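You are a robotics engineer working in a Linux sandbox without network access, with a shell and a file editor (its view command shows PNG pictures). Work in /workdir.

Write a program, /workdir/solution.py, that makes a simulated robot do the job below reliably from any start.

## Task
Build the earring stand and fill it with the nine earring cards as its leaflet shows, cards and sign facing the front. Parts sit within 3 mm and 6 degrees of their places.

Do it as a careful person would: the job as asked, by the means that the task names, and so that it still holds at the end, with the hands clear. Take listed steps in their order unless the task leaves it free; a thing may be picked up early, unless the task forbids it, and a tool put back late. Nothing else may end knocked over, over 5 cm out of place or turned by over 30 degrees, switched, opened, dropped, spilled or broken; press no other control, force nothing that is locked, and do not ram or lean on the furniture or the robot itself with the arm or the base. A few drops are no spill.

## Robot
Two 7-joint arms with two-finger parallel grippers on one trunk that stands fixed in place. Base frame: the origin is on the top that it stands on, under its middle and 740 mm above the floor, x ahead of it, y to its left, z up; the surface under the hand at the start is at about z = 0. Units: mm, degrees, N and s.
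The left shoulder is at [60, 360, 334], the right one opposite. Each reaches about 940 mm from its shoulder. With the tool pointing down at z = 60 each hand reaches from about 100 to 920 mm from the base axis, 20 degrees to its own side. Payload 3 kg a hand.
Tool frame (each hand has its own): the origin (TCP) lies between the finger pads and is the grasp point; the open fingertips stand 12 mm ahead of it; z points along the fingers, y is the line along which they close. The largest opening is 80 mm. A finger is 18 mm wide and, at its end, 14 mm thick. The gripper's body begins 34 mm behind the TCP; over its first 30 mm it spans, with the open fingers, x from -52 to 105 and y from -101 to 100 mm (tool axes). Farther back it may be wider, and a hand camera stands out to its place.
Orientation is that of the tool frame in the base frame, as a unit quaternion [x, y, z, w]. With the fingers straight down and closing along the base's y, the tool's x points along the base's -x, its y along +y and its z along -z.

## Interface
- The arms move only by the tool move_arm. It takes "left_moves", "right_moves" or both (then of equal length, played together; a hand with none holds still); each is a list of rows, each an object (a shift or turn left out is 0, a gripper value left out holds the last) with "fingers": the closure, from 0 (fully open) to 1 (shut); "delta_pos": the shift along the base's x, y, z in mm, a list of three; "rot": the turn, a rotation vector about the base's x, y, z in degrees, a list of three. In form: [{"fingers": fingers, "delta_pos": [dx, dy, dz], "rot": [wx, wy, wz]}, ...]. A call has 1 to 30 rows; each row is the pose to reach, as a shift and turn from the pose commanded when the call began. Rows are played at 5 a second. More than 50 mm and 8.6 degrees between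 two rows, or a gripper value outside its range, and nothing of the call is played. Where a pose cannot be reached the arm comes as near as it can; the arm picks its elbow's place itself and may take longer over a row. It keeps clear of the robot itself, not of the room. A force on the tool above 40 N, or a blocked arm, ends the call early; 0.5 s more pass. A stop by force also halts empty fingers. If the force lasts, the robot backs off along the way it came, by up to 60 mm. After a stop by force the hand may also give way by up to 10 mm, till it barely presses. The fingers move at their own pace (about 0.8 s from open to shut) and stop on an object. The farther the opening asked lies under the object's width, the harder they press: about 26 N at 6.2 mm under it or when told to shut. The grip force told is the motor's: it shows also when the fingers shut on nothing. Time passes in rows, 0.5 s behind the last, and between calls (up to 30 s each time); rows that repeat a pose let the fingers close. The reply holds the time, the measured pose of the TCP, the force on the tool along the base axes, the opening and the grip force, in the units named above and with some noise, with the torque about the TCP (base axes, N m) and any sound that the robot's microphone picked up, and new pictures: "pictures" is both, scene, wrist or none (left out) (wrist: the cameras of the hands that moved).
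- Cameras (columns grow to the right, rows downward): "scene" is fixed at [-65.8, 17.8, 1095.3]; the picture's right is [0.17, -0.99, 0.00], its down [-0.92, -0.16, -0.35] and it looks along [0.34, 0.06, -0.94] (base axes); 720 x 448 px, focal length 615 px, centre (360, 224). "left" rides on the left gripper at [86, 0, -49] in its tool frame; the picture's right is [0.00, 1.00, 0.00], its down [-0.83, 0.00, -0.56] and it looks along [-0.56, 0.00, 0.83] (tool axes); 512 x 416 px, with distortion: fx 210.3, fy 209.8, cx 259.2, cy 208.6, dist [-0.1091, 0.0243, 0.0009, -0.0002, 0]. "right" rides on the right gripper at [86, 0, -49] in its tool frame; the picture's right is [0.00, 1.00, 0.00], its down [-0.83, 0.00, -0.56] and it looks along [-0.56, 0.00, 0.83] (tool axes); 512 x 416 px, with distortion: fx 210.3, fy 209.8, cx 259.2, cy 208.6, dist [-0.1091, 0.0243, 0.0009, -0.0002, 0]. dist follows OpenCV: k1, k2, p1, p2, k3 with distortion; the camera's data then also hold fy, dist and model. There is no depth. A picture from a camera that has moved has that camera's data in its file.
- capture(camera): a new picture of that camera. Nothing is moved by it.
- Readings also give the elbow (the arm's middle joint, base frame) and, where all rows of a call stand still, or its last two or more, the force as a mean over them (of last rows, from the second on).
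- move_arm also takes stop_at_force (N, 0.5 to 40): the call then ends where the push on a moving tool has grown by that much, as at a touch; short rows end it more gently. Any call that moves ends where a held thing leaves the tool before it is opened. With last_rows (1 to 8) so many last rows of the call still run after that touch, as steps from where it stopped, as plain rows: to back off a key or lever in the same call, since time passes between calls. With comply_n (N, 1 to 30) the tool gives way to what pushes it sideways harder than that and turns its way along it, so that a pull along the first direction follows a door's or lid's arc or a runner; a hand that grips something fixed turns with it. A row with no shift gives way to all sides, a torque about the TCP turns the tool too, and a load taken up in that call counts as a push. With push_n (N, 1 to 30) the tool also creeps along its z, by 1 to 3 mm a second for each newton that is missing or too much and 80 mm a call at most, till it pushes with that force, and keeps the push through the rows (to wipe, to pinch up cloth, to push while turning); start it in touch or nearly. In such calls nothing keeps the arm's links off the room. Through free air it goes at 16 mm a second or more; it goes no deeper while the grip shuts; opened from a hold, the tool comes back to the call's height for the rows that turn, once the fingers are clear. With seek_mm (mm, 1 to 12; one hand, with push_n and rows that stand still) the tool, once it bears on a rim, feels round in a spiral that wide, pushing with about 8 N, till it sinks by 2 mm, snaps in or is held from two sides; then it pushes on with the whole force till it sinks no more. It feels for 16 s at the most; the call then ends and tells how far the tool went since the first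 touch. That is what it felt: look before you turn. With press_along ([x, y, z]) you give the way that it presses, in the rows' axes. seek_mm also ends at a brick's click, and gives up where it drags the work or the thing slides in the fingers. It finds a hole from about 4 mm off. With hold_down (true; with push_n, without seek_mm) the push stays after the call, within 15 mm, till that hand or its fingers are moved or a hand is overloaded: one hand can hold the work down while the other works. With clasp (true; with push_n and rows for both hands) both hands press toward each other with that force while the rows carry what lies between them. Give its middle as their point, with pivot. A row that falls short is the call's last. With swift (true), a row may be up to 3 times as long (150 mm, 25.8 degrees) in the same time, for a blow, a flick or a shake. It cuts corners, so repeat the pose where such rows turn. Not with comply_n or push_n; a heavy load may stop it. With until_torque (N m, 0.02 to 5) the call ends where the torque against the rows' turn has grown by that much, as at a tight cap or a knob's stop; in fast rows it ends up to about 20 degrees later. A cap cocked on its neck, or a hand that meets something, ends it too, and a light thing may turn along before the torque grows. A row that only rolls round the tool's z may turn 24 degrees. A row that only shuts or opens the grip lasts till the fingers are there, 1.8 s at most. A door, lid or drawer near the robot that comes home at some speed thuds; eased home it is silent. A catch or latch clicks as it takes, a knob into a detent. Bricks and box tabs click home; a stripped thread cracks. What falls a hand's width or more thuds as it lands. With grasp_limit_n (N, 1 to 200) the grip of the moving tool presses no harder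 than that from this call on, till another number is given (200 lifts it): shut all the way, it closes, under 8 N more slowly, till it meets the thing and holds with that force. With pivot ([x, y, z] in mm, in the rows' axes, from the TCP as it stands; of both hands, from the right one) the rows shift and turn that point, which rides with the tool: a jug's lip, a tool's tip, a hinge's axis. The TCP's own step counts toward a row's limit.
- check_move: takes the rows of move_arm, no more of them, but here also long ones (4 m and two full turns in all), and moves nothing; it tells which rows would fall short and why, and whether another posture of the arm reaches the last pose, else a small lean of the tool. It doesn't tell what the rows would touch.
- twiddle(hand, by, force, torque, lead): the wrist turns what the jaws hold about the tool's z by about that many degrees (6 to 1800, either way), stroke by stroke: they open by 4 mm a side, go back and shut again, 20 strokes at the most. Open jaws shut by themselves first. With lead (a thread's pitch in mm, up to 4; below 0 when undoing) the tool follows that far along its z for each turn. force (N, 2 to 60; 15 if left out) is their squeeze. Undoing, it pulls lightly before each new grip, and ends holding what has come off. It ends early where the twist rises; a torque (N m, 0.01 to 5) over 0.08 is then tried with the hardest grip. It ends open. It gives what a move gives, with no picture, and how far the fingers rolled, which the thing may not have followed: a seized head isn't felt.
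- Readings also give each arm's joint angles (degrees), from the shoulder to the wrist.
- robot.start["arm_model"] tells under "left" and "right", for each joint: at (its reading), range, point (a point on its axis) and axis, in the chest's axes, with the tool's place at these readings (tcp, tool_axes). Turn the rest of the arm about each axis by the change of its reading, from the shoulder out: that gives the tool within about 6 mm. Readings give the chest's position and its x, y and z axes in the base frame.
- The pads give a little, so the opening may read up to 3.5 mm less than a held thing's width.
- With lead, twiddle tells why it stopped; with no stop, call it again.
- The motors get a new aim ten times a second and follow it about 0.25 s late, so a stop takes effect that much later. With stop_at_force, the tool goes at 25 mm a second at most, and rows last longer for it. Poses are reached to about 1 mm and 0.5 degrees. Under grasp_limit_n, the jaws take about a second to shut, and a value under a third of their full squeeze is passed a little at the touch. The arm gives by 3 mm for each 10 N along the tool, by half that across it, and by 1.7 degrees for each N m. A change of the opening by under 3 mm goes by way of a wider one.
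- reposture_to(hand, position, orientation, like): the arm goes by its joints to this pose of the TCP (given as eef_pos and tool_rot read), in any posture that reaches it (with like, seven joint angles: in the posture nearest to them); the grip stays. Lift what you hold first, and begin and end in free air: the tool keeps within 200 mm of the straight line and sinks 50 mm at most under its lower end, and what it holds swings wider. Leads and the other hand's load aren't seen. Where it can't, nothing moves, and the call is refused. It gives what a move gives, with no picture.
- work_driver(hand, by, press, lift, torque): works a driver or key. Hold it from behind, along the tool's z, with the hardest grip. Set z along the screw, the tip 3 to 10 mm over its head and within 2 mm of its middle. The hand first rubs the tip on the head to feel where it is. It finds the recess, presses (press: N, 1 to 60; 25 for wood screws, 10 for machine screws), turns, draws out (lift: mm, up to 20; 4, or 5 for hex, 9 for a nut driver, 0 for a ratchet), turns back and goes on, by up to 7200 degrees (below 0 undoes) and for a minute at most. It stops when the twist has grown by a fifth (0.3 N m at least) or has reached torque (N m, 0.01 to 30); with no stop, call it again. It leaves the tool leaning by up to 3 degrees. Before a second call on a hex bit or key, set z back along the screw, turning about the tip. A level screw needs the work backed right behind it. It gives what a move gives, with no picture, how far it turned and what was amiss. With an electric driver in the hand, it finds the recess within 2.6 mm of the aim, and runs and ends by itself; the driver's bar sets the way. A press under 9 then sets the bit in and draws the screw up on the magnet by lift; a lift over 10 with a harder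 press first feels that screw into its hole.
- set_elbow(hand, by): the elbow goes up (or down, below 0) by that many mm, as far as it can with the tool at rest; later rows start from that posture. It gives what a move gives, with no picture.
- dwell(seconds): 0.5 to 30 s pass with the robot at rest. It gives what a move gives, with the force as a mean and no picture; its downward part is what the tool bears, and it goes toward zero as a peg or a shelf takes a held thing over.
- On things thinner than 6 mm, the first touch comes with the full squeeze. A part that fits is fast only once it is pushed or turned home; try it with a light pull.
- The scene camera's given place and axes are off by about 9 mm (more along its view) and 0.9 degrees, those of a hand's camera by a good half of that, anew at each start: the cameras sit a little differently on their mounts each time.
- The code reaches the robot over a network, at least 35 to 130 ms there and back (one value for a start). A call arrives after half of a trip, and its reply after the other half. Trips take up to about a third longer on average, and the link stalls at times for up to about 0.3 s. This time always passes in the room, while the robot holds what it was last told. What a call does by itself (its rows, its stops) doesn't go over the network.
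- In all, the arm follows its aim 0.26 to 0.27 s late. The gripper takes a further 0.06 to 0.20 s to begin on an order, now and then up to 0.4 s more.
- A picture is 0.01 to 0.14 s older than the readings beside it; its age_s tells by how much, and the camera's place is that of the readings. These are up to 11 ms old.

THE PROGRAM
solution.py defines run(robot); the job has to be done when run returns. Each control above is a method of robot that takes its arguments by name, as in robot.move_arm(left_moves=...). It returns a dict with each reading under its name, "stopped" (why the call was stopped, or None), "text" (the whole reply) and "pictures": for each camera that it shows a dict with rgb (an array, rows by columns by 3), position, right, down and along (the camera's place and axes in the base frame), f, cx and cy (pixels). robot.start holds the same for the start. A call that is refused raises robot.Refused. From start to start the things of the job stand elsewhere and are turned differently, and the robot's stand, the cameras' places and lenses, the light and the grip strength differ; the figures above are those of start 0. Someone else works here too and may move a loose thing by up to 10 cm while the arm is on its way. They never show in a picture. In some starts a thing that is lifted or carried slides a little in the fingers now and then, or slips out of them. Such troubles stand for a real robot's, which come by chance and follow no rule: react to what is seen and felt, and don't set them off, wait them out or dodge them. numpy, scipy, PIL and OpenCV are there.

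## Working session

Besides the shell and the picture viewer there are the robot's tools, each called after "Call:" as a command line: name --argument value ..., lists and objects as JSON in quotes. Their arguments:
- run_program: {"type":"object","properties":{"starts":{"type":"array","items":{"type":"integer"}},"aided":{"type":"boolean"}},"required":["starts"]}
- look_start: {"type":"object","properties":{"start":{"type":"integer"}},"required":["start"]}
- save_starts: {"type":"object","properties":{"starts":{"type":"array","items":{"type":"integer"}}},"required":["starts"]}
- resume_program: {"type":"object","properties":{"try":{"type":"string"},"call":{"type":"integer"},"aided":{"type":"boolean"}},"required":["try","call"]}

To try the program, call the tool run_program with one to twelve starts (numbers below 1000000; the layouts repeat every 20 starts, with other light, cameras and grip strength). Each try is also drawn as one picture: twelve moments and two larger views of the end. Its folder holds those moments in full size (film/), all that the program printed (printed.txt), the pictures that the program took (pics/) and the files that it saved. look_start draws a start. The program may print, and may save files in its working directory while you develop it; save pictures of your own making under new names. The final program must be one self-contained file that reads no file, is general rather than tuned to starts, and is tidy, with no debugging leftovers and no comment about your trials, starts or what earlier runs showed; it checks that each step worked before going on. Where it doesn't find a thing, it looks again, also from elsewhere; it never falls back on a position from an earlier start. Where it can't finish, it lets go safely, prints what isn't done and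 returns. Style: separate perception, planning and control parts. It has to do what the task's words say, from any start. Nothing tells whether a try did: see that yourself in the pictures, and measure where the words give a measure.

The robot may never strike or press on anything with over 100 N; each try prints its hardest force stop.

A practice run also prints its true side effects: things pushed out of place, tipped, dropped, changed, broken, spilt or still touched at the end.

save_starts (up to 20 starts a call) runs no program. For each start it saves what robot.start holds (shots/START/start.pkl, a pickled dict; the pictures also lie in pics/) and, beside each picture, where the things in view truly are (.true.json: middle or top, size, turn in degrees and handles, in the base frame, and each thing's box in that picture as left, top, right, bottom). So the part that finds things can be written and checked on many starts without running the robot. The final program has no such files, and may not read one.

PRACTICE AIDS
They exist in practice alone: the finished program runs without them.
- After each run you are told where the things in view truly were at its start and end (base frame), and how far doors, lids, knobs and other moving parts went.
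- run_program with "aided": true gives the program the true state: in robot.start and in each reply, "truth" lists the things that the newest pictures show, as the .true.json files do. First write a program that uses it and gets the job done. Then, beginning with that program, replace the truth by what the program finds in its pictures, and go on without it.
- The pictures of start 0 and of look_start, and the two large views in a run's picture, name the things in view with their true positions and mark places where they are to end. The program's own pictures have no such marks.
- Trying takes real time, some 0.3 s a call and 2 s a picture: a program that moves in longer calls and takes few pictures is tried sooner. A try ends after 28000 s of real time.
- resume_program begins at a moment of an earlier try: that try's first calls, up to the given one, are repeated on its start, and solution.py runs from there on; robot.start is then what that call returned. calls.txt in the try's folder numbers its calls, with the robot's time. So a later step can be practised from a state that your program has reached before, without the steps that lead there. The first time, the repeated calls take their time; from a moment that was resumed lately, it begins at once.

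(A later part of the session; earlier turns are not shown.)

```bash
cd /workdir; ls dev dev/src; wc -l dev/src/*.py; ls runs | tail -12
```

```text
dev:
b1.py
build.sh
c1.py
c2.py
c3.py
cal0.py
cal1.py
cal6.pkl
cal_cam.npy
cal_eef.npy
cal_mix.npy
colours.pkl
colours3.pkl
dlib.py
ed.py
ev.py
fr.py
gaps.py
lay.py
layouts.py
mkres.py
mont.py
o2.py
ortho.py
py
repost.pkl
sol.py
solution_keep.py
src
src_024
src_027
src_029
src_032
src_old1
t1.py
t10.py
t11.py
t12.py
t13.py
t14.py
t15.py
t16.py
t17.py
t18.py
t19.py
t2.py
t20.py
t21.py
t22.py
t23.py
t24.py
t25.py
t3.py
t4.py
t5.py
t6.py
t7.py
t8.py
t9.py
x_debug.py
x_drop.py
x_go.py
x_job.py
x_one.py
x_probe.py
x_res.py
x_survey.py
x_tmp.py
xlib.py

dev/src:
00_geometry.py
10_shapes.py
20_views.py
21_fit.py
22_find.py
30_kinematics.py
31_routes.py
32_grasps.py
33_places.py
34_transfers.py
40_control.py
50_survey.py
51_build.py
   190 dev/src/00_geometry.py
   172 dev/src/10_shapes.py
    94 dev/src/20_views.py
   221 dev/src/21_fit.py
   249 dev/src/22_find.py
   164 dev/src/30_kinematics.py
   195 dev/src/31_routes.py
   130 dev/src/32_grasps.py
    91 dev/src/33_places.py
   212 dev/src/34_transfers.py
   194 dev/src/40_control.py
   160 dev/src/50_survey.py
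   277 dev/src/51_build.py
  2349 total
035_start68
036_start61
037_start70
037_start71
037_start72
037_start73
037_start74
037_start75
037_start76
037_start77
037_start78
037_start79
```

```bash
cd /workdir; cat dev/src/34_transfers.py
```

```text
RELEASE = 12.0
BACK_OFF = 55.0
HANDOVER_COST = 7.0


def gripping_pose(part, grasp):
    """Where the tool has to be. A part that leans in a slot will be set upright by the fingers."""
    upright = shift(*part.pose[:3, 3]) @ turn(z=heading(part.pose))
    tool = (upright if part.carrier and not grasp.edgewise else part.pose) @ grasp.pose
    return tool @ turn_about((0, np.sign(grasp.rock) * grasp.width / 2, tool[2, 3]), x=grasp.rock)


def raised(tool, distance):
    """The tool moved as nearly upward as it can go with a part between its open fingers."""
    across = tool[:3, 1]
    return shift(*(distance * unit(Z - across * across[2] - 0.02 * tool[:3, 2]))) @ tool


@dataclass
class Reach:
    """A straight way for a hand, from a pose in free air to one at the work: the poses, postures and cost."""
    tools: list
    postures: list
    cost: float


class Reacher:
    """Judges straight ways for one arm that handles a part. The other arm is parked, or in the given postures."""

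    def __init__(self, scene, arm, part, partner_postures=None):
        cards = [thing for thing in scene.things if thing.shape in CARDS.values() and thing is not part]
        firm = scene.obstacles(arm, [part, *cards], partner_postures or [PARKED])
        self.arm, self.part, self.deliveries = arm, part, {}
        # A card in a slot rocks out of the way.
        self.obstacles = Solids.join([firm, solids_of(cards).grown(-3)])

    def reach(self, way, opening, tips=0.0):
        """The Reach along that way, or None. The fingers may meet something with their last `tips` mm."""
        hand = hand_solids(opening, FINGERTIP - tips)
        gaps = hand.at([*way, between(*way[-2:], 0.5)]).gaps(self.obstacles, 15).min(1).reshape(len(way) + 1, -1).min(0)
        body, fingers = gaps[:-6].min(), gaps[-6:].min()
        found = body > 2 and fingers > 1.5 and best_postures(self.arm, way, hand, self.obstacles)
        tightness = 3 * (1 - body / 15) ** 2 + 3 * max(1 - fingers / 5, 0) ** 2
        return Reach(way, found[1], tightness + found[0]) if found else None

    def fetch(self, grasp):
        """The way to take the part with that grasp, or None. A part that lies flat is taken with the tips on the ground."""
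        tool = gripping_pose(self.part, grasp)
        tips = 4.5 if abs(self.part.pose[2, 2]) < 0.5 else 0.0
        if tool[2, 2] > 0.1 or grasp.rock and self.part.corners[:, 2].min() > 3:
            return None
        reaches = [self.reach([raised(tool, lift), tool], grasp.opening, tips) for lift in (60, 36)]
        return min(filter(None, reaches), key=lambda reach: reach.cost + (reach is reaches[1]), default=None)

    def delivery(self, place, grasp):
        """The way to set the part in its place with that grasp, or None."""
        poses = [turn(z=yaw) @ grasp.pose for yaw in HANDLING[place.shape].yaws]
        key = place, min(tuple(pose.round(2).ravel()) for pose in poses)
        if key not in self.deliveries:
            reaches = [self.reach([place.above(place.hover) @ pose, place.above(0) @ pose], grasp.width + RELEASE)
                       for pose in poses if abs(pose[2, 1]) < 0.1]
            self.deliveries[key] = min(filter(None, reaches), key=lambda reach: reach.cost, default=None)
        return self.deliveries[key]


def meeting_poses(giver, held, taken):
    """(Cost, pose) for the poses of a part between the arms at which each hand comes from its own side."""
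    wrists = [carry(grasp.pose, -150 * Z) for grasp in (held, taken)]
    level = pose_of((0, 0, 0), Rotation.align_vectors([giver.side * Y], [wrists[0] - wrists[1]])[0].as_matrix())
    level = level @ shift(*-(held.pose + taken.pose)[:3, 3] / 2)
    poses = []
    for x, z, yaw, roll in itertools.product((330, 420, 510), (230, 310, 400), both_ways(0, 25), range(0, 360, 30)):
        pose = shift(x, 0, z) @ turn(z=yaw) @ turn(y=roll) @ level
        pointing = (pose @ (held.pose + taken.pose))[:3, 2] / 2
        poses.append((z / 150 + abs(yaw) / 50 - 2 * dot(pointing, unit(X - Z)), pose))
    return sorted(poses, key=cost_of)[:120]


class Relay:
    """Plans how a part gets to its place: in the hand that takes it up, or passed from hand to hand.
    A hold is an arm with a grasp; `failures` are the (part, arm, grasp) with which something has gone wrong."""

    def __init__(self, scene, part, place, failures=()):
        self.scene, self.part, self.place = scene, part, place
        self.failed = [hold for other, *hold in failures if other is part]
        self.reachers = {arm: Reacher(scene, arm, part) for arm in scene.arms.values()}

    def penalty(self, arm, grasp):
        return sum(2 + 4 * (failed_grasp is grasp) for failed_arm, failed_grasp in self.failed if failed_arm is arm)

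    def holds(self):
        """Yields (cost still to come, hold) for the holds from which the part can get to its place, the cheapest first."""
        queue, order, done = [], itertools.count(), set()

        def put(cost, stage, *hold):
            if hold not in done or stage == "passed on":
                heapq.heappush(queue, (cost, next(order), stage, hold))

        for arm, grasp in itertools.product(self.reachers, HANDLING[self.part.shape].grasps):
            put(grasp.cost + self.penalty(arm, grasp), "untried", arm, grasp)
        while queue:
            cost, _, stage, (arm, grasp) = heapq.heappop(queue)
            if stage == "untried":
                reach = self.reachers[arm].delivery(self.place, grasp)
                if reach:
                    put(cost + reach.cost, "good", arm, grasp)
            elif stage == "passed on":
                giver = self.scene.partner(arm)
                for other in sharing(self.part.shape, grasp):
                    put(cost + other.cost + self.penalty(giver, other), "good", giver, other)
            elif (arm, grasp) not in done:
                done.add((arm, grasp))
                yield cost, (arm, grasp)
                put(cost + HANDOVER_COST, "passed on", arm, grasp)

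    def fetches(self):
        """Yields (cost, (part, arm, grasp, reach)) for the ways to take the part up."""
        def work_out(hold):
            reach = self.reachers[hold[0]].fetch(hold[1])
            return reach and (reach.cost, (self.part, *hold, reach))

        return cheapest_first(self.holds(), work_out)

    def nudge(self):
        """(Arm, reach) for pushing the top of the part, which leans in its place, to where it belongs; or None.
        The shut fingers come down beside it and push with their flank."""
        shape, rest = self.part.shape, self.place.at_rest()
        off = carry(inverse(rest) @ self.part.pose, shape.high * Z)[0]
        side = np.sign(off)

        def work_out(option):
            arm, pushed = option
            beside = shift(*(off + 5 * side) * self.place.base.pose[:3, 0]) @ pushed
            reach = self.reachers[arm].reach([backed_off(beside, 35), beside, pushed], 0)
            return reach and (reach.cost, (arm, reach))

        options = [(abs(y) / 15 + lean / 15 + abs(tilt) / 15 + self.penalty(arm, None),
                    (arm, rest @ shift(side * shape.high[0], y, shape.high[2]) @ turn(y=-lean)
                     @ shift(side * FINGER_FLANK, 0, FINGERTIP - 8) @ turn(x=tilt) @ turn(z=yaw) @ turn(y=180)))
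                   for arm, y, lean, tilt, yaw in
                   itertools.product(self.reachers, both_ways(0, 24), (0, 15, 30), both_ways(0, 20, 40), (0, 180))]
        hopeful = sum(grasp is None for _, grasp in self.failed) < 3
        return next(cheapest_first(sorted(options * hopeful, key=cost_of), work_out), (0, None))[1]

    def delivery(self, arm):
        """The way to set the load in its place, or None. If there is room, it begins so high up
        that even a load that has turned in the fingers is above the stand."""
        reacher = self.reachers[arm]
        reach = reacher.delivery(self.place, arm.held)
        for lift in (15 + 0.65 * self.part.shape.size[2], 25) if reach else ():
            longer = reacher.reach([shift(z=lift) @ reach.tools[0], *reach.tools], arm.grasp.width + RELEASE)
            if longer and longer.cost < reach.cost + 1:
                return longer
        return reach

    def meeting(self, giver, grasp):
        """(Cost, (grasp, the giver's reach, the taker's reach)) for handing the part over to that grasp, or None."""
        def work_out(pose):
            given, taken = ([backed_off(pose @ g.pose, BACK_OFF), pose @ g.pose] for g in (giver.held, grasp))
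            reacher = self.reachers[giver]
            give = (hand_room(giver.gripper(), given, reacher.obstacles).min() > 25
                    and reacher.reach(given, giver.grasp.opening))
            take = give and Reacher(self.scene, self.scene.partner(giver), self.part, give.postures[1:]).reach(taken, grasp.opening)
            return take and (give.cost + take.cost, (grasp, give, take))

        return next(cheapest_first(meeting_poses(giver, giver.held, grasp), work_out), None)

    def handover(self, giver):
        """(Grasp, the giver's reach, the taker's reach) for the best handover, or None if none is worth while."""
        direct, free = self.delivery(giver), sharing(self.part.shape, giver.held)
        limit = direct.cost + self.penalty(giver, giver.grasp) - HANDOVER_COST if direct else np.inf
        holds = itertools.takewhile(lambda hold: cost_of(hold) < limit, self.holds() if limit > 0 else ())
        meetings = (self.meeting(giver, grasp) for _, (arm, grasp) in holds if arm is not giver and grasp in free)
        return next((meeting[1] for meeting in itertools.islice(meetings, 25) if meeting), None)


def ways_down(scene, arm):
    """Yields reaches that bring the load down to the table, the farthest from other things first."""
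    reacher = Reacher(scene, arm, arm.load)
    height = max(carry(arm.grip, arm.load.shape.corners)[:, 2].max(), FINGERTIP)
    spots = lattice(range(260, 560, 50), arm.side * np.arange(-150, 500, 50), [0])
    room = solids_of(thing for thing in scene.things if thing is not arm.load).distances(spots).min(1)
    for spot, yaw in itertools.product(spots[np.argsort(-room)[:30]], range(0, 360, 90)):
        tool = shift(*spot) @ turn(z=yaw) @ turn(y=180)
        if reach := reacher.reach([backed_off(tool, height + 60), backed_off(tool, height + 5)], WIDEST):
            yield reach


def fetches_for(scene, place, failures=()):
    """Like Relay.fetches, for any spare part that suits the place. Parts that stand close to an arm's column
    count as cheaper, since they block their neighbours and can't be set in with just any grasp.
    So does a loose part that has given trouble, since it may lie in the way."""
    def fetches(part):
        distance = min(length((part.middle - arm.chain.shoulder)[:2]) for arm in scene.arms.values())
        bonus = np.interp(distance, (100, 208, 235), (16, 12, 0))
        bonus += 25 * (not part.carrier and any(part in failure for failure in failures))
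        return ((cost - bonus, fetch) for cost, fetch in Relay(scene, part, place, failures).fetches())

    spare = [thing for thing in scene.things if thing.shape is place.shape and thing.carrier is not place.base]
    return heapq.merge(*map(fetches, spare), key=cost_of)


def easiest_order(scene, places):
    """The cost and the order in which the places are filled most easily, found by playing each order through."""
    orders = []
    for place in places:
        for cost, (part, *_) in itertools.islice(fetches_for(scene, place), 1):
            things = [replace(part, pose=place.at_rest(), carrier=place.base) if thing is part else thing
                      for thing in scene.things]
            further, order = easiest_order(replace(scene, things=things), [other for other in places if other is not place])
            orders.append((cost + further, [place] + order))
    return min(orders, key=cost_of, default=(100 * len(places), places))
```

```bash
cd /workdir; cat dev/src/51_build.py
```

```text
# The fingers keep a part flat between them, but it may slide and turn in that plane. By its edges it may twist too.
HELD = (0.7, 0.2, 0.7, 0.4, 0.5, 0.4), (1, 0, 1, 0, 1, 0)
HELD_EDGEWISE = (1.2, 0.2, 0.7, 0.6, 1.2, 0.6), (1, 0, 1, 0.7, 1, 0.7)
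SHIFTS = ((0, 0), (0, 0), (1.5, 0), (-1.5, 0), (0, 2), (0, -2))
MOST_ACTIONS = 30


class Builder:
    """Fills the places of the stand in the leaflet's order. `touched` is the part that a hand was last at,
    until it has been seen at rest again."""

    def __init__(self, driver):
        self.driver, self.scene, self.survey = driver, driver.scene, Survey(driver)
        self.base, self.steps = None, leaflet_steps(None)
        self.touched = self.hold = self.examined = None
        self.failures, self.knocked = [], False

    def fetch(self, part, arm, grasp, reach):
        """Looks at the part from right above it and takes it up, unless it has been moved."""
        driver = self.driver
        driver.make_way_for(arm)
        driver.set_fingers(arm, min(arm.opening, grasp.opening))
        driver.go(arm, reach.postures[0])
        if not self.survey.is_in_place(part, [driver.clear_look(arm)]):
            return
        self.touched, tool = part, gripping_pose(part, grasp)
        hover = reach.tools[0] @ inverse(reach.tools[1]) @ tool
        by_the_tips = carry(inverse(tool), part.corners)[:, 2].min() > 4
        driver.set_fingers(arm, grasp.opening)
        try:
            for pose, pace in ((raised(tool, 28), 5), (backed_off(tool, -4 * by_the_tips), 2.5)):
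                if driver.glide(arm, pose, pace, guard=4) and (inverse(tool) @ arm.tool)[2, 3] < -2.5:
                    raise Knock(f"the fingers met something over the {part.name}")
            driver.grip(arm, part, grasp)
        finally:
            driver.glide(arm, hover)

    def measure_load(self, arm, views, anchors=()):
        """Finds how the part lies in the fingers. Returns how far it has slid or turned; infinity if it isn't made out."""
        part, thought = arm.load, arm.grip
        freedom = Freedom([part], arm.tool, *(HELD_EDGEWISE if arm.grasp.edgewise else HELD))
        if locate(freedom, views, self.scene.things, anchors, (0, 2, 6, 14, 14, 30)) < FOUND:
            return np.inf
        settle_flip(part, views, self.scene.things, margin=0.35)
        arm.grip = inverse(arm.tool) @ part.pose
        return max(apart(inverse(thought), inverse(arm.grip)))

    def examine(self, arm, posture=SHOWING):
        """Shows the load's broad side to the other camera and measures it. Returns how far it has slid, and the views."""
        driver, partner, part = self.driver, self.scene.partner(arm), arm.load
        driver.make_way_for(arm)
        driver.go(arm, posture)
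        lookers = [arm] + [partner] * driver.aim_camera(partner, face_sights(part), [part])
        views = [driver.clear_look(looker) for looker in lookers]
        slid = self.measure_load(arm, views)
        if slid == np.inf:
            raise Trouble(f"the {part.name} can't be made out in the fingers")
        self.examined = self.hold
        return slid, views

    def hand_over(self, giver, grasp, give, take):
        driver, taker, part = self.driver, self.scene.partner(giver), giver.load
        slid, views = self.examine(giver, give.postures[1])
        if slid > 6:
            return
        driver.set_fingers(taker, grasp.opening)
        driver.go(taker, take.postures[0])
        if self.measure_load(giver, views[1:] + [driver.clear_look(looker) for looker in (taker, giver)]) > 6:
            raise Trouble(f"the {part.name} has shifted in the fingers")
        tool = part.pose @ grasp.pose
        driver.set_fingers(taker, grasp.opening)
        try:
            if any(driver.glide(taker, backed_off(tool, distance), 3, guard=3) for distance in (35, 0)):
                raise Trouble(f"the {taker.hand} hand met something on its way to the {part.name}")
            driver.grip(taker, part, grasp)
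            driver.release(giver, part, backed_off(giver.aim, BACK_OFF))
        finally:
            empty = taker if giver.load else giver
            driver.glide(empty, backed_off(empty.aim, BACK_OFF))

    def lower(self, arm, place, aside):
        """Lowers the part into its place, giving way to the chamfers that it meets. Tells whether it reaches its seat."""
        driver, push, part, tries = self.driver, HANDLING[place.shape].push, arm.load, 4
        first, *way = [pose @ inverse(arm.grip @ place.turn_of(part)) for pose in place.way_in()]
        if driver.glide(arm, aside @ first, 4, push):
            return False
        for tool in way:
            while driver.glide(arm, aside @ tool, 1.5, push) and min((arm.tool - tool)[2, 3], place.height_of(part)) > 1.5:
                slope, tries = driver.feel_slope(arm), tries - 1
                strayed = length((arm.tool - aside @ tool)[:2, 3]) > 4
                if strayed or not tries or slope is not None and not slope.any():
                    return False
                if slope is not None:
                    aside = shift(*0.7 * slope) @ aside
                    driver.glide(arm, shift(*0.7 * slope) @ arm.aim)
        return place.height_of(part) < 1.5 and driver.feel_seat(arm)

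    def insert(self, arm, place, lookers):
        """Measures the part against the stand and sets it in, over and over until it sits; then lets go.
        Tells whether it got that far, which it doesn't if the stand or the part have shifted."""
        driver, part, hover, drift = self.driver, arm.load, arm.aim, np.zeros(2)
        for failed, aside in enumerate(SHIFTS):
            views = [driver.clear_look(looker) for looker in lookers]
            if not self.survey.is_in_place(self.base, views):
                return False
            for bearer in place.bearers:
                self.measure_seated(bearer.part, views, (0, 1))
            slid = self.measure_load(arm, views, self.scene.group(self.base))
            if 6 < slid < np.inf or (slid > 2.5 or failed > 1) and self.examined != self.hold:
                self.examine(arm)
                return False
            try:
                if self.lower(arm, place, shift(*aside - drift)):
                    driver.release(arm, part, hover)
                    driver.glide(arm, between(arm.aim, hover, 0.25))
                    return True
                drift = 0.6 * ((arm.tool - arm.aim) @ arm.grip)[:2, 3]
            finally:
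                driver.glide(arm, hover, 4)
        raise Trouble(f"the {place.name} does not go in")

    def measure_seated(self, part, views, widenings=WIDER):
        stand = [thing for thing in self.scene.group(self.base) if thing is not part]
        return locate(Freedom([part], part.pose, HANDLING[part.shape].play), views, self.scene.things, stand, widenings) > FOUND

    def accept(self, place):
        """Counts the place as filled if the part that was just seen at rest sits in it."""
        part, self.touched = self.touched, None
        if place.holds(part):
            place.part, part.carrier = part, self.base

    def check(self, place, views, widenings=WIDER):
        """Looks for the touched part in its place."""
        self.touched.pose = place.at_rest()
        if self.measure_seated(self.touched, views, widenings) and place.has(self.touched):
            self.accept(place)

    def watch(self, arm, place, reach):
        """Brings the other hand's camera beside the place. Returns the arms that see it."""
        partner, wishes = self.scene.partner(arm), (place.sights(*wish) for wish in ((1, 20), (1.5, 35)))
        watched = any(self.driver.aim_camera(partner, sights, [self.touched], reach.postures) for sights in wishes)
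        return [arm] + [partner] * watched

    def deliver(self, arm, place, reach):
        driver = self.driver
        driver.make_way_for(arm)
        driver.go(arm, reach.postures[0])
        driver.glide(arm, reach.tools[-2], 5, HANDLING[place.shape].push)
        lookers = self.watch(arm, place, reach)
        if self.insert(arm, place, lookers):
            self.check(place, [driver.clear_look(looker) for looker in lookers])

    def straighten(self, place, part, arm, reach):
        """Nudges a part that leans the wrong way in its place."""
        driver, self.touched, self.hold = self.driver, part, (part, arm, None)
        self.failures.append(self.hold)
        driver.make_way_for(arm)
        driver.set_fingers(arm, 0)
        driver.go(arm, reach.postures[0])
        lookers = self.watch(arm, place, reach)
        if not self.survey.is_in_place(self.base, [driver.clear_look(looker) for looker in lookers]):
            return
        hover, beside, pushed = reach.tools
        driver.set_fingers(arm, 0)
        try:
            if driver.glide(arm, beside, 2, guard=3):
                raise Trouble(f"the fingers met something beside the {part.name}")
            driver.glide(arm, pushed, 0.8, guard=3)
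            driver.glide(arm, beside, 3)
        finally:
            driver.glide(arm, hover, 4)
        self.check(place, [driver.clear_look(looker) for looker in lookers])

    def leaning_in(self, place):
        return next(filter(place.has, self.scene.things), None)

    def set_down(self, arm):
        """Lowers the load onto a free stretch of the table and lets go of it."""
        driver, part = self.driver, arm.load
        driver.make_way_for(arm)
        for reach in itertools.islice(ways_down(self.scene, arm), 4):
            if driver.travel(arm, reach.postures[0]):
                driver.glide(arm, shift(z=-15) @ reach.tools[1], 3, guard=3)
                driver.release(arm, part, reach.tools[0])
                driver.glide(arm, reach.tools[0])
                return
        raise Trouble(f"there is nowhere to set the {part.name} down")

    def advance(self, place):
        """Takes the next action that brings a part nearer to the place. Tells whether there is one."""
        if self.knocked:
            self.knocked = False
            self.survey.look_over(self.touched)
        elif arm := self.scene.loaded_arm():
            self.hold = arm.load, arm, arm.grasp
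            relay = Relay(self.scene, arm.load, place, self.failures)
            hopeful = self.failures.count(self.hold) < 4
            if handover := hopeful and relay.handover(arm):
                self.hand_over(arm, *handover)
            elif hopeful and relay.failed and self.examined != self.hold:
                self.examine(arm)
            elif reach := hopeful and relay.delivery(arm):
                self.deliver(arm, place, reach)
            else:
                self.set_down(arm)
        elif self.touched:
            self.survey.find_fallen(self.touched, [place.at_rest()])
            self.accept(place)
        elif (part := self.leaning_in(place)) and (nudge := Relay(self.scene, part, place, self.failures).nudge()):
            self.straighten(place, part, *nudge)
        elif option := next(fetches_for(self.scene, place, self.failures), None):
            self.hold = option[1][:3]
            self.fetch(*option[1])
        else:
            return False
        return True

    def fill(self, place):
        """Works at the place until it is filled. A part that is in it and can't be made to lean otherwise is left so."""
        for _ in range(MOST_ACTIONS):
            try:
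                if place.part or not self.advance(place):
                    break
            except Trouble as trouble:
                print(f"{place.name}: {trouble}")
                self.failures.append(self.hold)
                self.examined, self.knocked = None, isinstance(trouble, Knock)
        place.part = place.part or not self.touched and self.leaning_in(place)
        if not place.part:
            raise Trouble(f"the {place.name} could not be set in")
        place.part.carrier = self.base

    def inspect(self):
        """Looks over the cards and the sign, which rest on all else, and sets right what no longer sits well.
        Tells whether nothing had to be touched."""
        places = [place for place in itertools.chain(*self.steps) if place.part and place.shape not in (CHEEK, RAIL, POST)]
        if not places:
            return True
        views = list(self.survey.looks_at(self.base.middle + 100 * Z, 300, ((35, 35), (-35, 35)), self.scene.things))
        self.survey.is_in_place(self.base, views)
        hold = self.hold
        for place in places:
            self.touched, place.part.carrier, place.part = place.part, None, None
            self.check(place, views, (0, 1, 3))
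            self.fill(place)
        return self.hold is hold

    def run(self):
        self.base = self.survey.run()
        self.steps = leaflet_steps(self.base)
        for step in self.steps:
            for place in easiest_order(self.scene, step)[1]:
                self.fill(place)
            for _ in range(3):
                if self.inspect():
                    break

    def wind_up(self):
        """Sets down what is still held, takes the hands clear and tells what isn't done."""
        with contextlib.suppress(Trouble):
            if arm := self.scene.loaded_arm():
                self.set_down(arm)
        for arm in self.scene.arms.values():
            with contextlib.suppress(Trouble):
                self.driver.make_way_for(arm)
        missing = [place.name for place in itertools.chain(*self.steps) if not place.part]
        print("Not done: " + ", ".join(missing) if missing else "The stand is built and filled.")


def run(robot):
    builder = Builder(Driver(robot))
    try:
        builder.run()
    except (Trouble, robot.Refused) as trouble:
        print(f"Stopping: {trouble}")
    finally:
        builder.wind_up()
```

```bash
cd /workdir; cat dev/src/32_grasps.py dev/src/33_places.py
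```

```text
TILTS = both_ways(0, 8, 16, 21, 27, 35, 45, 60)
FEW_TILTS = both_ways(0, 25, 50)


@dataclass(eq=False)
class Grasp:
    """The tool's pose in a part's frame, the part's width between the fingers, and the opening to come with.
    With `rock` the hand comes leaning to one finger's side, and the closing fingers rock the part on its edge."""
    pose: np.ndarray
    width: float
    opening: float
    cost: float
    rock: float = 0.0

    @property
    def edgewise(self):
        """Whether the fingers hold a plate by its edges."""
        return self.width > 40


def pinches(along, across, width, points, tilts=FEW_TILTS, spare=20.0):
    """Yields grasps that come along one axis and close across another, at points (x, y, z, cost)."""
    for (*point, cost), side, tilt in itertools.product(points, SIDES, tilts):
        pose = pose_of(point, np.c_[np.cross(side * across, along), side * across, along]) @ turn(y=tilt)
        yield Grasp(pose, width, min(width + spare, WIDEST), cost + (tilt / 40) ** 2)


def spread_out(x, offsets, z, cost=0.0):
    return [(x, y, z, cost + abs(y) / 25) for y in both_ways(*offsets)]


def cheek_grasps():
    yield from pinches(-Z, Y, 6, [(32, 0, 105, 0), (47, 0, 101, 0.7), (-14, 0, 74, 0.5), (-52, 0, 36, 2)], TILTS)
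    yield from pinches(-X, Y, 6, [(51, 0, 100, 1), (51, 0, 65, 0), (51, 0, 32, 1)])
    yield from pinches(X, Y, 6, [(-51, 0, 32, 1)])
    yield from pinches(Z, Y, 6, [(-35, 0, 12, 1), (35, 0, 12, 1)])
    for side, (y, tilts, cost) in itertools.product(SIDES, ((1, both_ways(0, 25), 1), (FINGERTIP - 4, both_ways(0, 10), 3))):
        yield from pinches(-side * Y, X, 41.2, [(43, side * y, 101, cost)], tilts)
        yield from pinches(-side * Y, Z, 52, [(-38, side * y, 26, cost + 1)], tilts)


def rail_grasps():
    yield from pinches(-Z, X, 18, spread_out(0, (0, 20, 40, 60, 74), 17.5), both_ways(0, 8, 16, 25), 14)
    yield from pinches(Z, X, 18, spread_out(0, (0, 40, 70), 1.5), both_ways(0, 20), 14)
    for side in SIDES:
        yield from pinches(-side * X, Z, 19, spread_out(8 * side, (0, 30, 70), 9.5), both_ways(0, 20), 14)


def post_grasps():
    for yaw in range(0, 180, 30):
        yield from pinches(-Z, radial(yaw), 12, [(0, 0, 196, 0)], both_ways(0, 12, 25, 45), 18)
        for side in SIDES:
            out = side * radial(yaw + 90)
            points = [(*(5 * out + z * Z), cost) for z, cost in ((194, 3), (106, 1), (50, 2))]
            yield from pinches(-out, radial(yaw), 12, points, both_ways(0, 20), 18)


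def rocking(grasps):
    for grasp, rock in itertools.product(grasps, both_ways(7, 14, 20)):
        yield replace(grasp, rock=rock, opening=grasp.opening + abs(rock), cost=grasp.cost + abs(rock) / 5)


def sign_grasps():
    yield from pinches(-Z, X, 22, spread_out(0, (0, 20, 40), 27), TILTS, 18)
    yield from rocking(pinches(-Z, X, 22, spread_out(0, (0, 20, 40), 27), [0], 18))
    yield from pinches(Z, X, 22, spread_out(0, (0, 40), 9))
    for side in SIDES:
        yield from pinches(-side * Y, X, 22, [(0, 68 * side, 18, 2)])
        points = spread_out(5 * side, (0, 40, 70), 18) + spread_out(16 * side, (0, 40), 18, 2)
        yield from pinches(-side * X, Z, 36, points, spare=12)
        yield from rocking(pinches(-side * X, Z, 36, points, [0], 12))


def card_grasps():
    yield from pinches(-Z, X, 1.5, spread_out(0, (0, 13), 62) + spread_out(0, (0, 13), 67, 0.8), TILTS)
    yield from pinches(Z, X, 1.5, spread_out(0, (0, 13), 2, 0.5))
    yield from pinches(-Z, Y, 50, [(0, 0, 56, 2)], spare=16)
    for side in SIDES:
        yield from pinches(-side * Y, X, 1.5, [(0, 21 * side, 60, 1), (0, 21 * side, 8, 1)])
        yield from pinches(-side * Y, X, 1.5, [(0, 24 * side, 65, 1.5)], both_ways(24, 30))
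        for x, cost in ((2, 2), (FINGERTIP - 2, 4)):
            yield from pinches(-side * X, Y, 50, [(side * x, 0, z, cost) for z in (14, 33)], [0], 16)
            yield from pinches(-side * X, Z, 66, [(side * x, 0, 33, cost + 1)], [0])


def fitting(shape, grasps):
    """Those grasps at which nothing but the finger pads meets the part."""
    return [grasp for grasp in grasps
            if hand_room(Solids.join([HAND, CAMERA]), [grasp.pose], shape.solids)[0] > 4
            and (shape is POST or hand_room(finger_solids(grasp.width + 1), [grasp.pose], shape.solids)[0] > 0)]


@dataclass
class Handling:
    """How a kind of part is gripped and set in place."""
    grasps: list
    yaws: tuple        # turns about its upright that leave it the same
    depth: float       # from the first touch down to its seat
    push: float        # the force in N at which a descent stops
    sight: tuple       # azimuth to either side, dip and distance for the other hand's camera
    play: tuple = (0.6, 0.6, 0.8, 1.0, 1.0, 0.6)     # how far it may shift and turn in its seat


HANDLING = {
    CHEEK: Handling(fitting(CHEEK, cheek_grasps()), (0,), 20, 9.0, (75, 30, 170)),
    RAIL: Handling(fitting(RAIL, rail_grasps()), (0, 180), 13, 5.0, (55, 30, 230)),
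    POST: Handling(fitting(POST, post_grasps()), tuple(range(0, 360, 30)), 20, 7.0, (100, 30, 190)),
    SIGN: Handling(fitting(SIGN, sign_grasps()), (0,), 20, 6.0, (50, 10, 190)),
    **dict.fromkeys(CARDS.values(), Handling(fitting(CARDS["hoop"], card_grasps()), (0,), 10, 3.5, (30, 25, 140),
                                             (0.6, 0.8, 0.8, 1.0, 3.0, 0.8))),
}


def backed_off(tool, distance):
    return tool @ shift(z=-distance)


@functools.cache
def sharing(shape, grasp):
    """The grasps with which the other hand can come and hold a part that is held with this one."""
    grasps = [other for other in HANDLING[shape].grasps if not other.rock]
    hand = hand_solids(grasp.opening).at([grasp.pose, backed_off(grasp.pose, 30)])
    free = []
    for opening in {other.opening for other in grasps}:
        alike = [other for other in grasps if other.opening == opening]
        for distance in (0, 30):
            tools = [backed_off(other.pose, distance) for other in alike]
            alike = tools and list(itertools.compress(alike, hand_room(hand_solids(opening), tools, hand, 8) > 7))
        free += alike
    return free
HOVER = 20.0
LEAFLET_ROWS = (("hoop", "drop", "hoop"), ("daisy", "hoop", "daisy"), ("drop", "daisy", "drop"))
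# From the top row down: how far the cards lean forward in the slot and above it, so that the hand misses the rows behind.
CARD_LEANS = ((2.0, 0.0), (4.0, -3.0), (7.0, 7.0))
SIGN_HEIGHT = 198.0


@dataclass(eq=False)
class Place:
    """A place for a part: for which shape, its pose in the base's frame, and the places that bear it."""
    name: str
    shape: Shape
    base: Thing
    local: np.ndarray
    bearers: tuple = ()
    leans: tuple = (0.0, 0.0)
    part: Thing = None

    @property
    def hover(self):
        return HANDLING[self.shape].depth + HOVER

    def turn_of(self, part):
        """Of the turns that leave the part the same, the one that brings it nearest to the place's pose."""
        turns = [turn(z=yaw) for yaw in HANDLING[self.shape].yaws]
        return min(turns, key=lambda turned: apart(part.pose @ turned, self.base.pose @ self.local)[1])

    def seat(self):
        """Where the part's foot belongs, given how its bearers sit."""
        pose = self.base.pose @ self.local
        if self.bearers:
            tops = [carry(bearer.part.pose - self.base.pose @ bearer.local, bearer.shape.high * Z) for bearer in self.bearers]
            pose[:2, 3] += np.mean(tops, axis=0)[:2]
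        return pose

    def at_rest(self):
        """How the part is to stand in the end: a card leans forward, and the sign has its posts upright."""
        if self.shape is SIGN:
            return self.base.pose @ self.local
        return self.seat() @ CARD_AT_REST if self.shape in CARDS.values() else self.seat()

    def offset_of(self, part):
        return inverse(pose_of(self.at_rest()[:3, 3], self.base.pose[:3, :3])) @ part.pose @ self.turn_of(part)

    def has(self, part):
        """Whether the part stands here the right way round and all the way down. It may lean to the front or back."""
        off = self.offset_of(part)
        return (part.shape is self.shape and np.all(np.abs(off[:2, 3]) < (9, 3)) and off[0, 0] > 0.95 and off[2, 2] > 0.985
                and np.abs(carry(off, self.shape.corners[::2])[:, 2]).max() < 2.5)

    def holds(self, part):
        """Whether the part stands here as it should."""
        off = self.offset_of(part)
        return self.has(part) and abs(off[0, 3]) < 2.4 and off[0, 2] < 0.05

    def height_of(self, part):
        return (inverse(self.seat()) @ part.pose)[2, 3]

    def above(self, height):
        """The part's pose on its way down, at a height above the seat."""
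        return self.seat() @ turn(y=-np.interp(height, (0, self.hover), self.leans)) @ shift(z=height)

    def way_in(self):
        """The part's poses from just above the first touch to a little under its seat.
        A card goes in with one corner first, and that corner is led to the slot's end."""
        depth = HANDLING[self.shape].depth
        if self.shape not in CARDS.values():
            return [self.above(depth + 4), self.above(-1.5)]
        tipped = turn_about(self.shape.low * Y, x=6)
        return [self.above(depth + 4) @ shift(y=3) @ tipped, self.above(depth - 3.5) @ shift(y=3) @ tipped,
                self.above(depth - 3.5) @ shift(y=-1.2) @ tipped, self.above(depth - 4) @ shift(y=-0.8), self.above(-1.5)]

    def sights(self, farther, swing):
        """Wishes for a picture of the place with the part's foot over it, from either side."""
        azimuth, dip, distance = HANDLING[self.shape].sight
        foot = self.shape.corners[::2] * 0.85
        points = np.concatenate([carry(self.above(height), foot) for height in (self.hover - HOVER + 3, self.hover + 15)])
        return [Sight(points, heading(self.base.pose) + side * azimuth, dip, distance * farther, swing) for side in SIDES]


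def leaflet_steps(base):
    """The places that each of the leaflet's steps fills."""
    words = {1: "left", 0: "middle", -1: "right"}
    cheeks = [Place(f"{words[side]} cheek", CHEEK, base, shift(-8.3, 97 * side, 6)) for side in SIDES]
    rails = [Place(f"{level} rail", RAIL, base, shift(x - 8.2, 0, z - 7), tuple(cheeks))
             for level, (x, z) in zip(("bottom", "middle", "top"), STEPS)]
    rows = [[Place(f"{words[side]} card on the {rail.name}", CARDS[kind], base,
                   rail.local @ shift(0, CARD_PITCH * side, 9), (rail,), leans) for side, kind in zip(words, kinds)]
            for rail, kinds, leans in zip(rails[::-1], LEAFLET_ROWS, CARD_LEANS)]
    posts = [Place(f"{words[side]} post", POST, base, shift(70, 60 * side, 6)) for side in SIDES]
    return [cheeks, rails, *rows, posts, [Place("sign", SIGN, base, shift(70, 0, SIGN_HEIGHT), tuple(posts))]]
```

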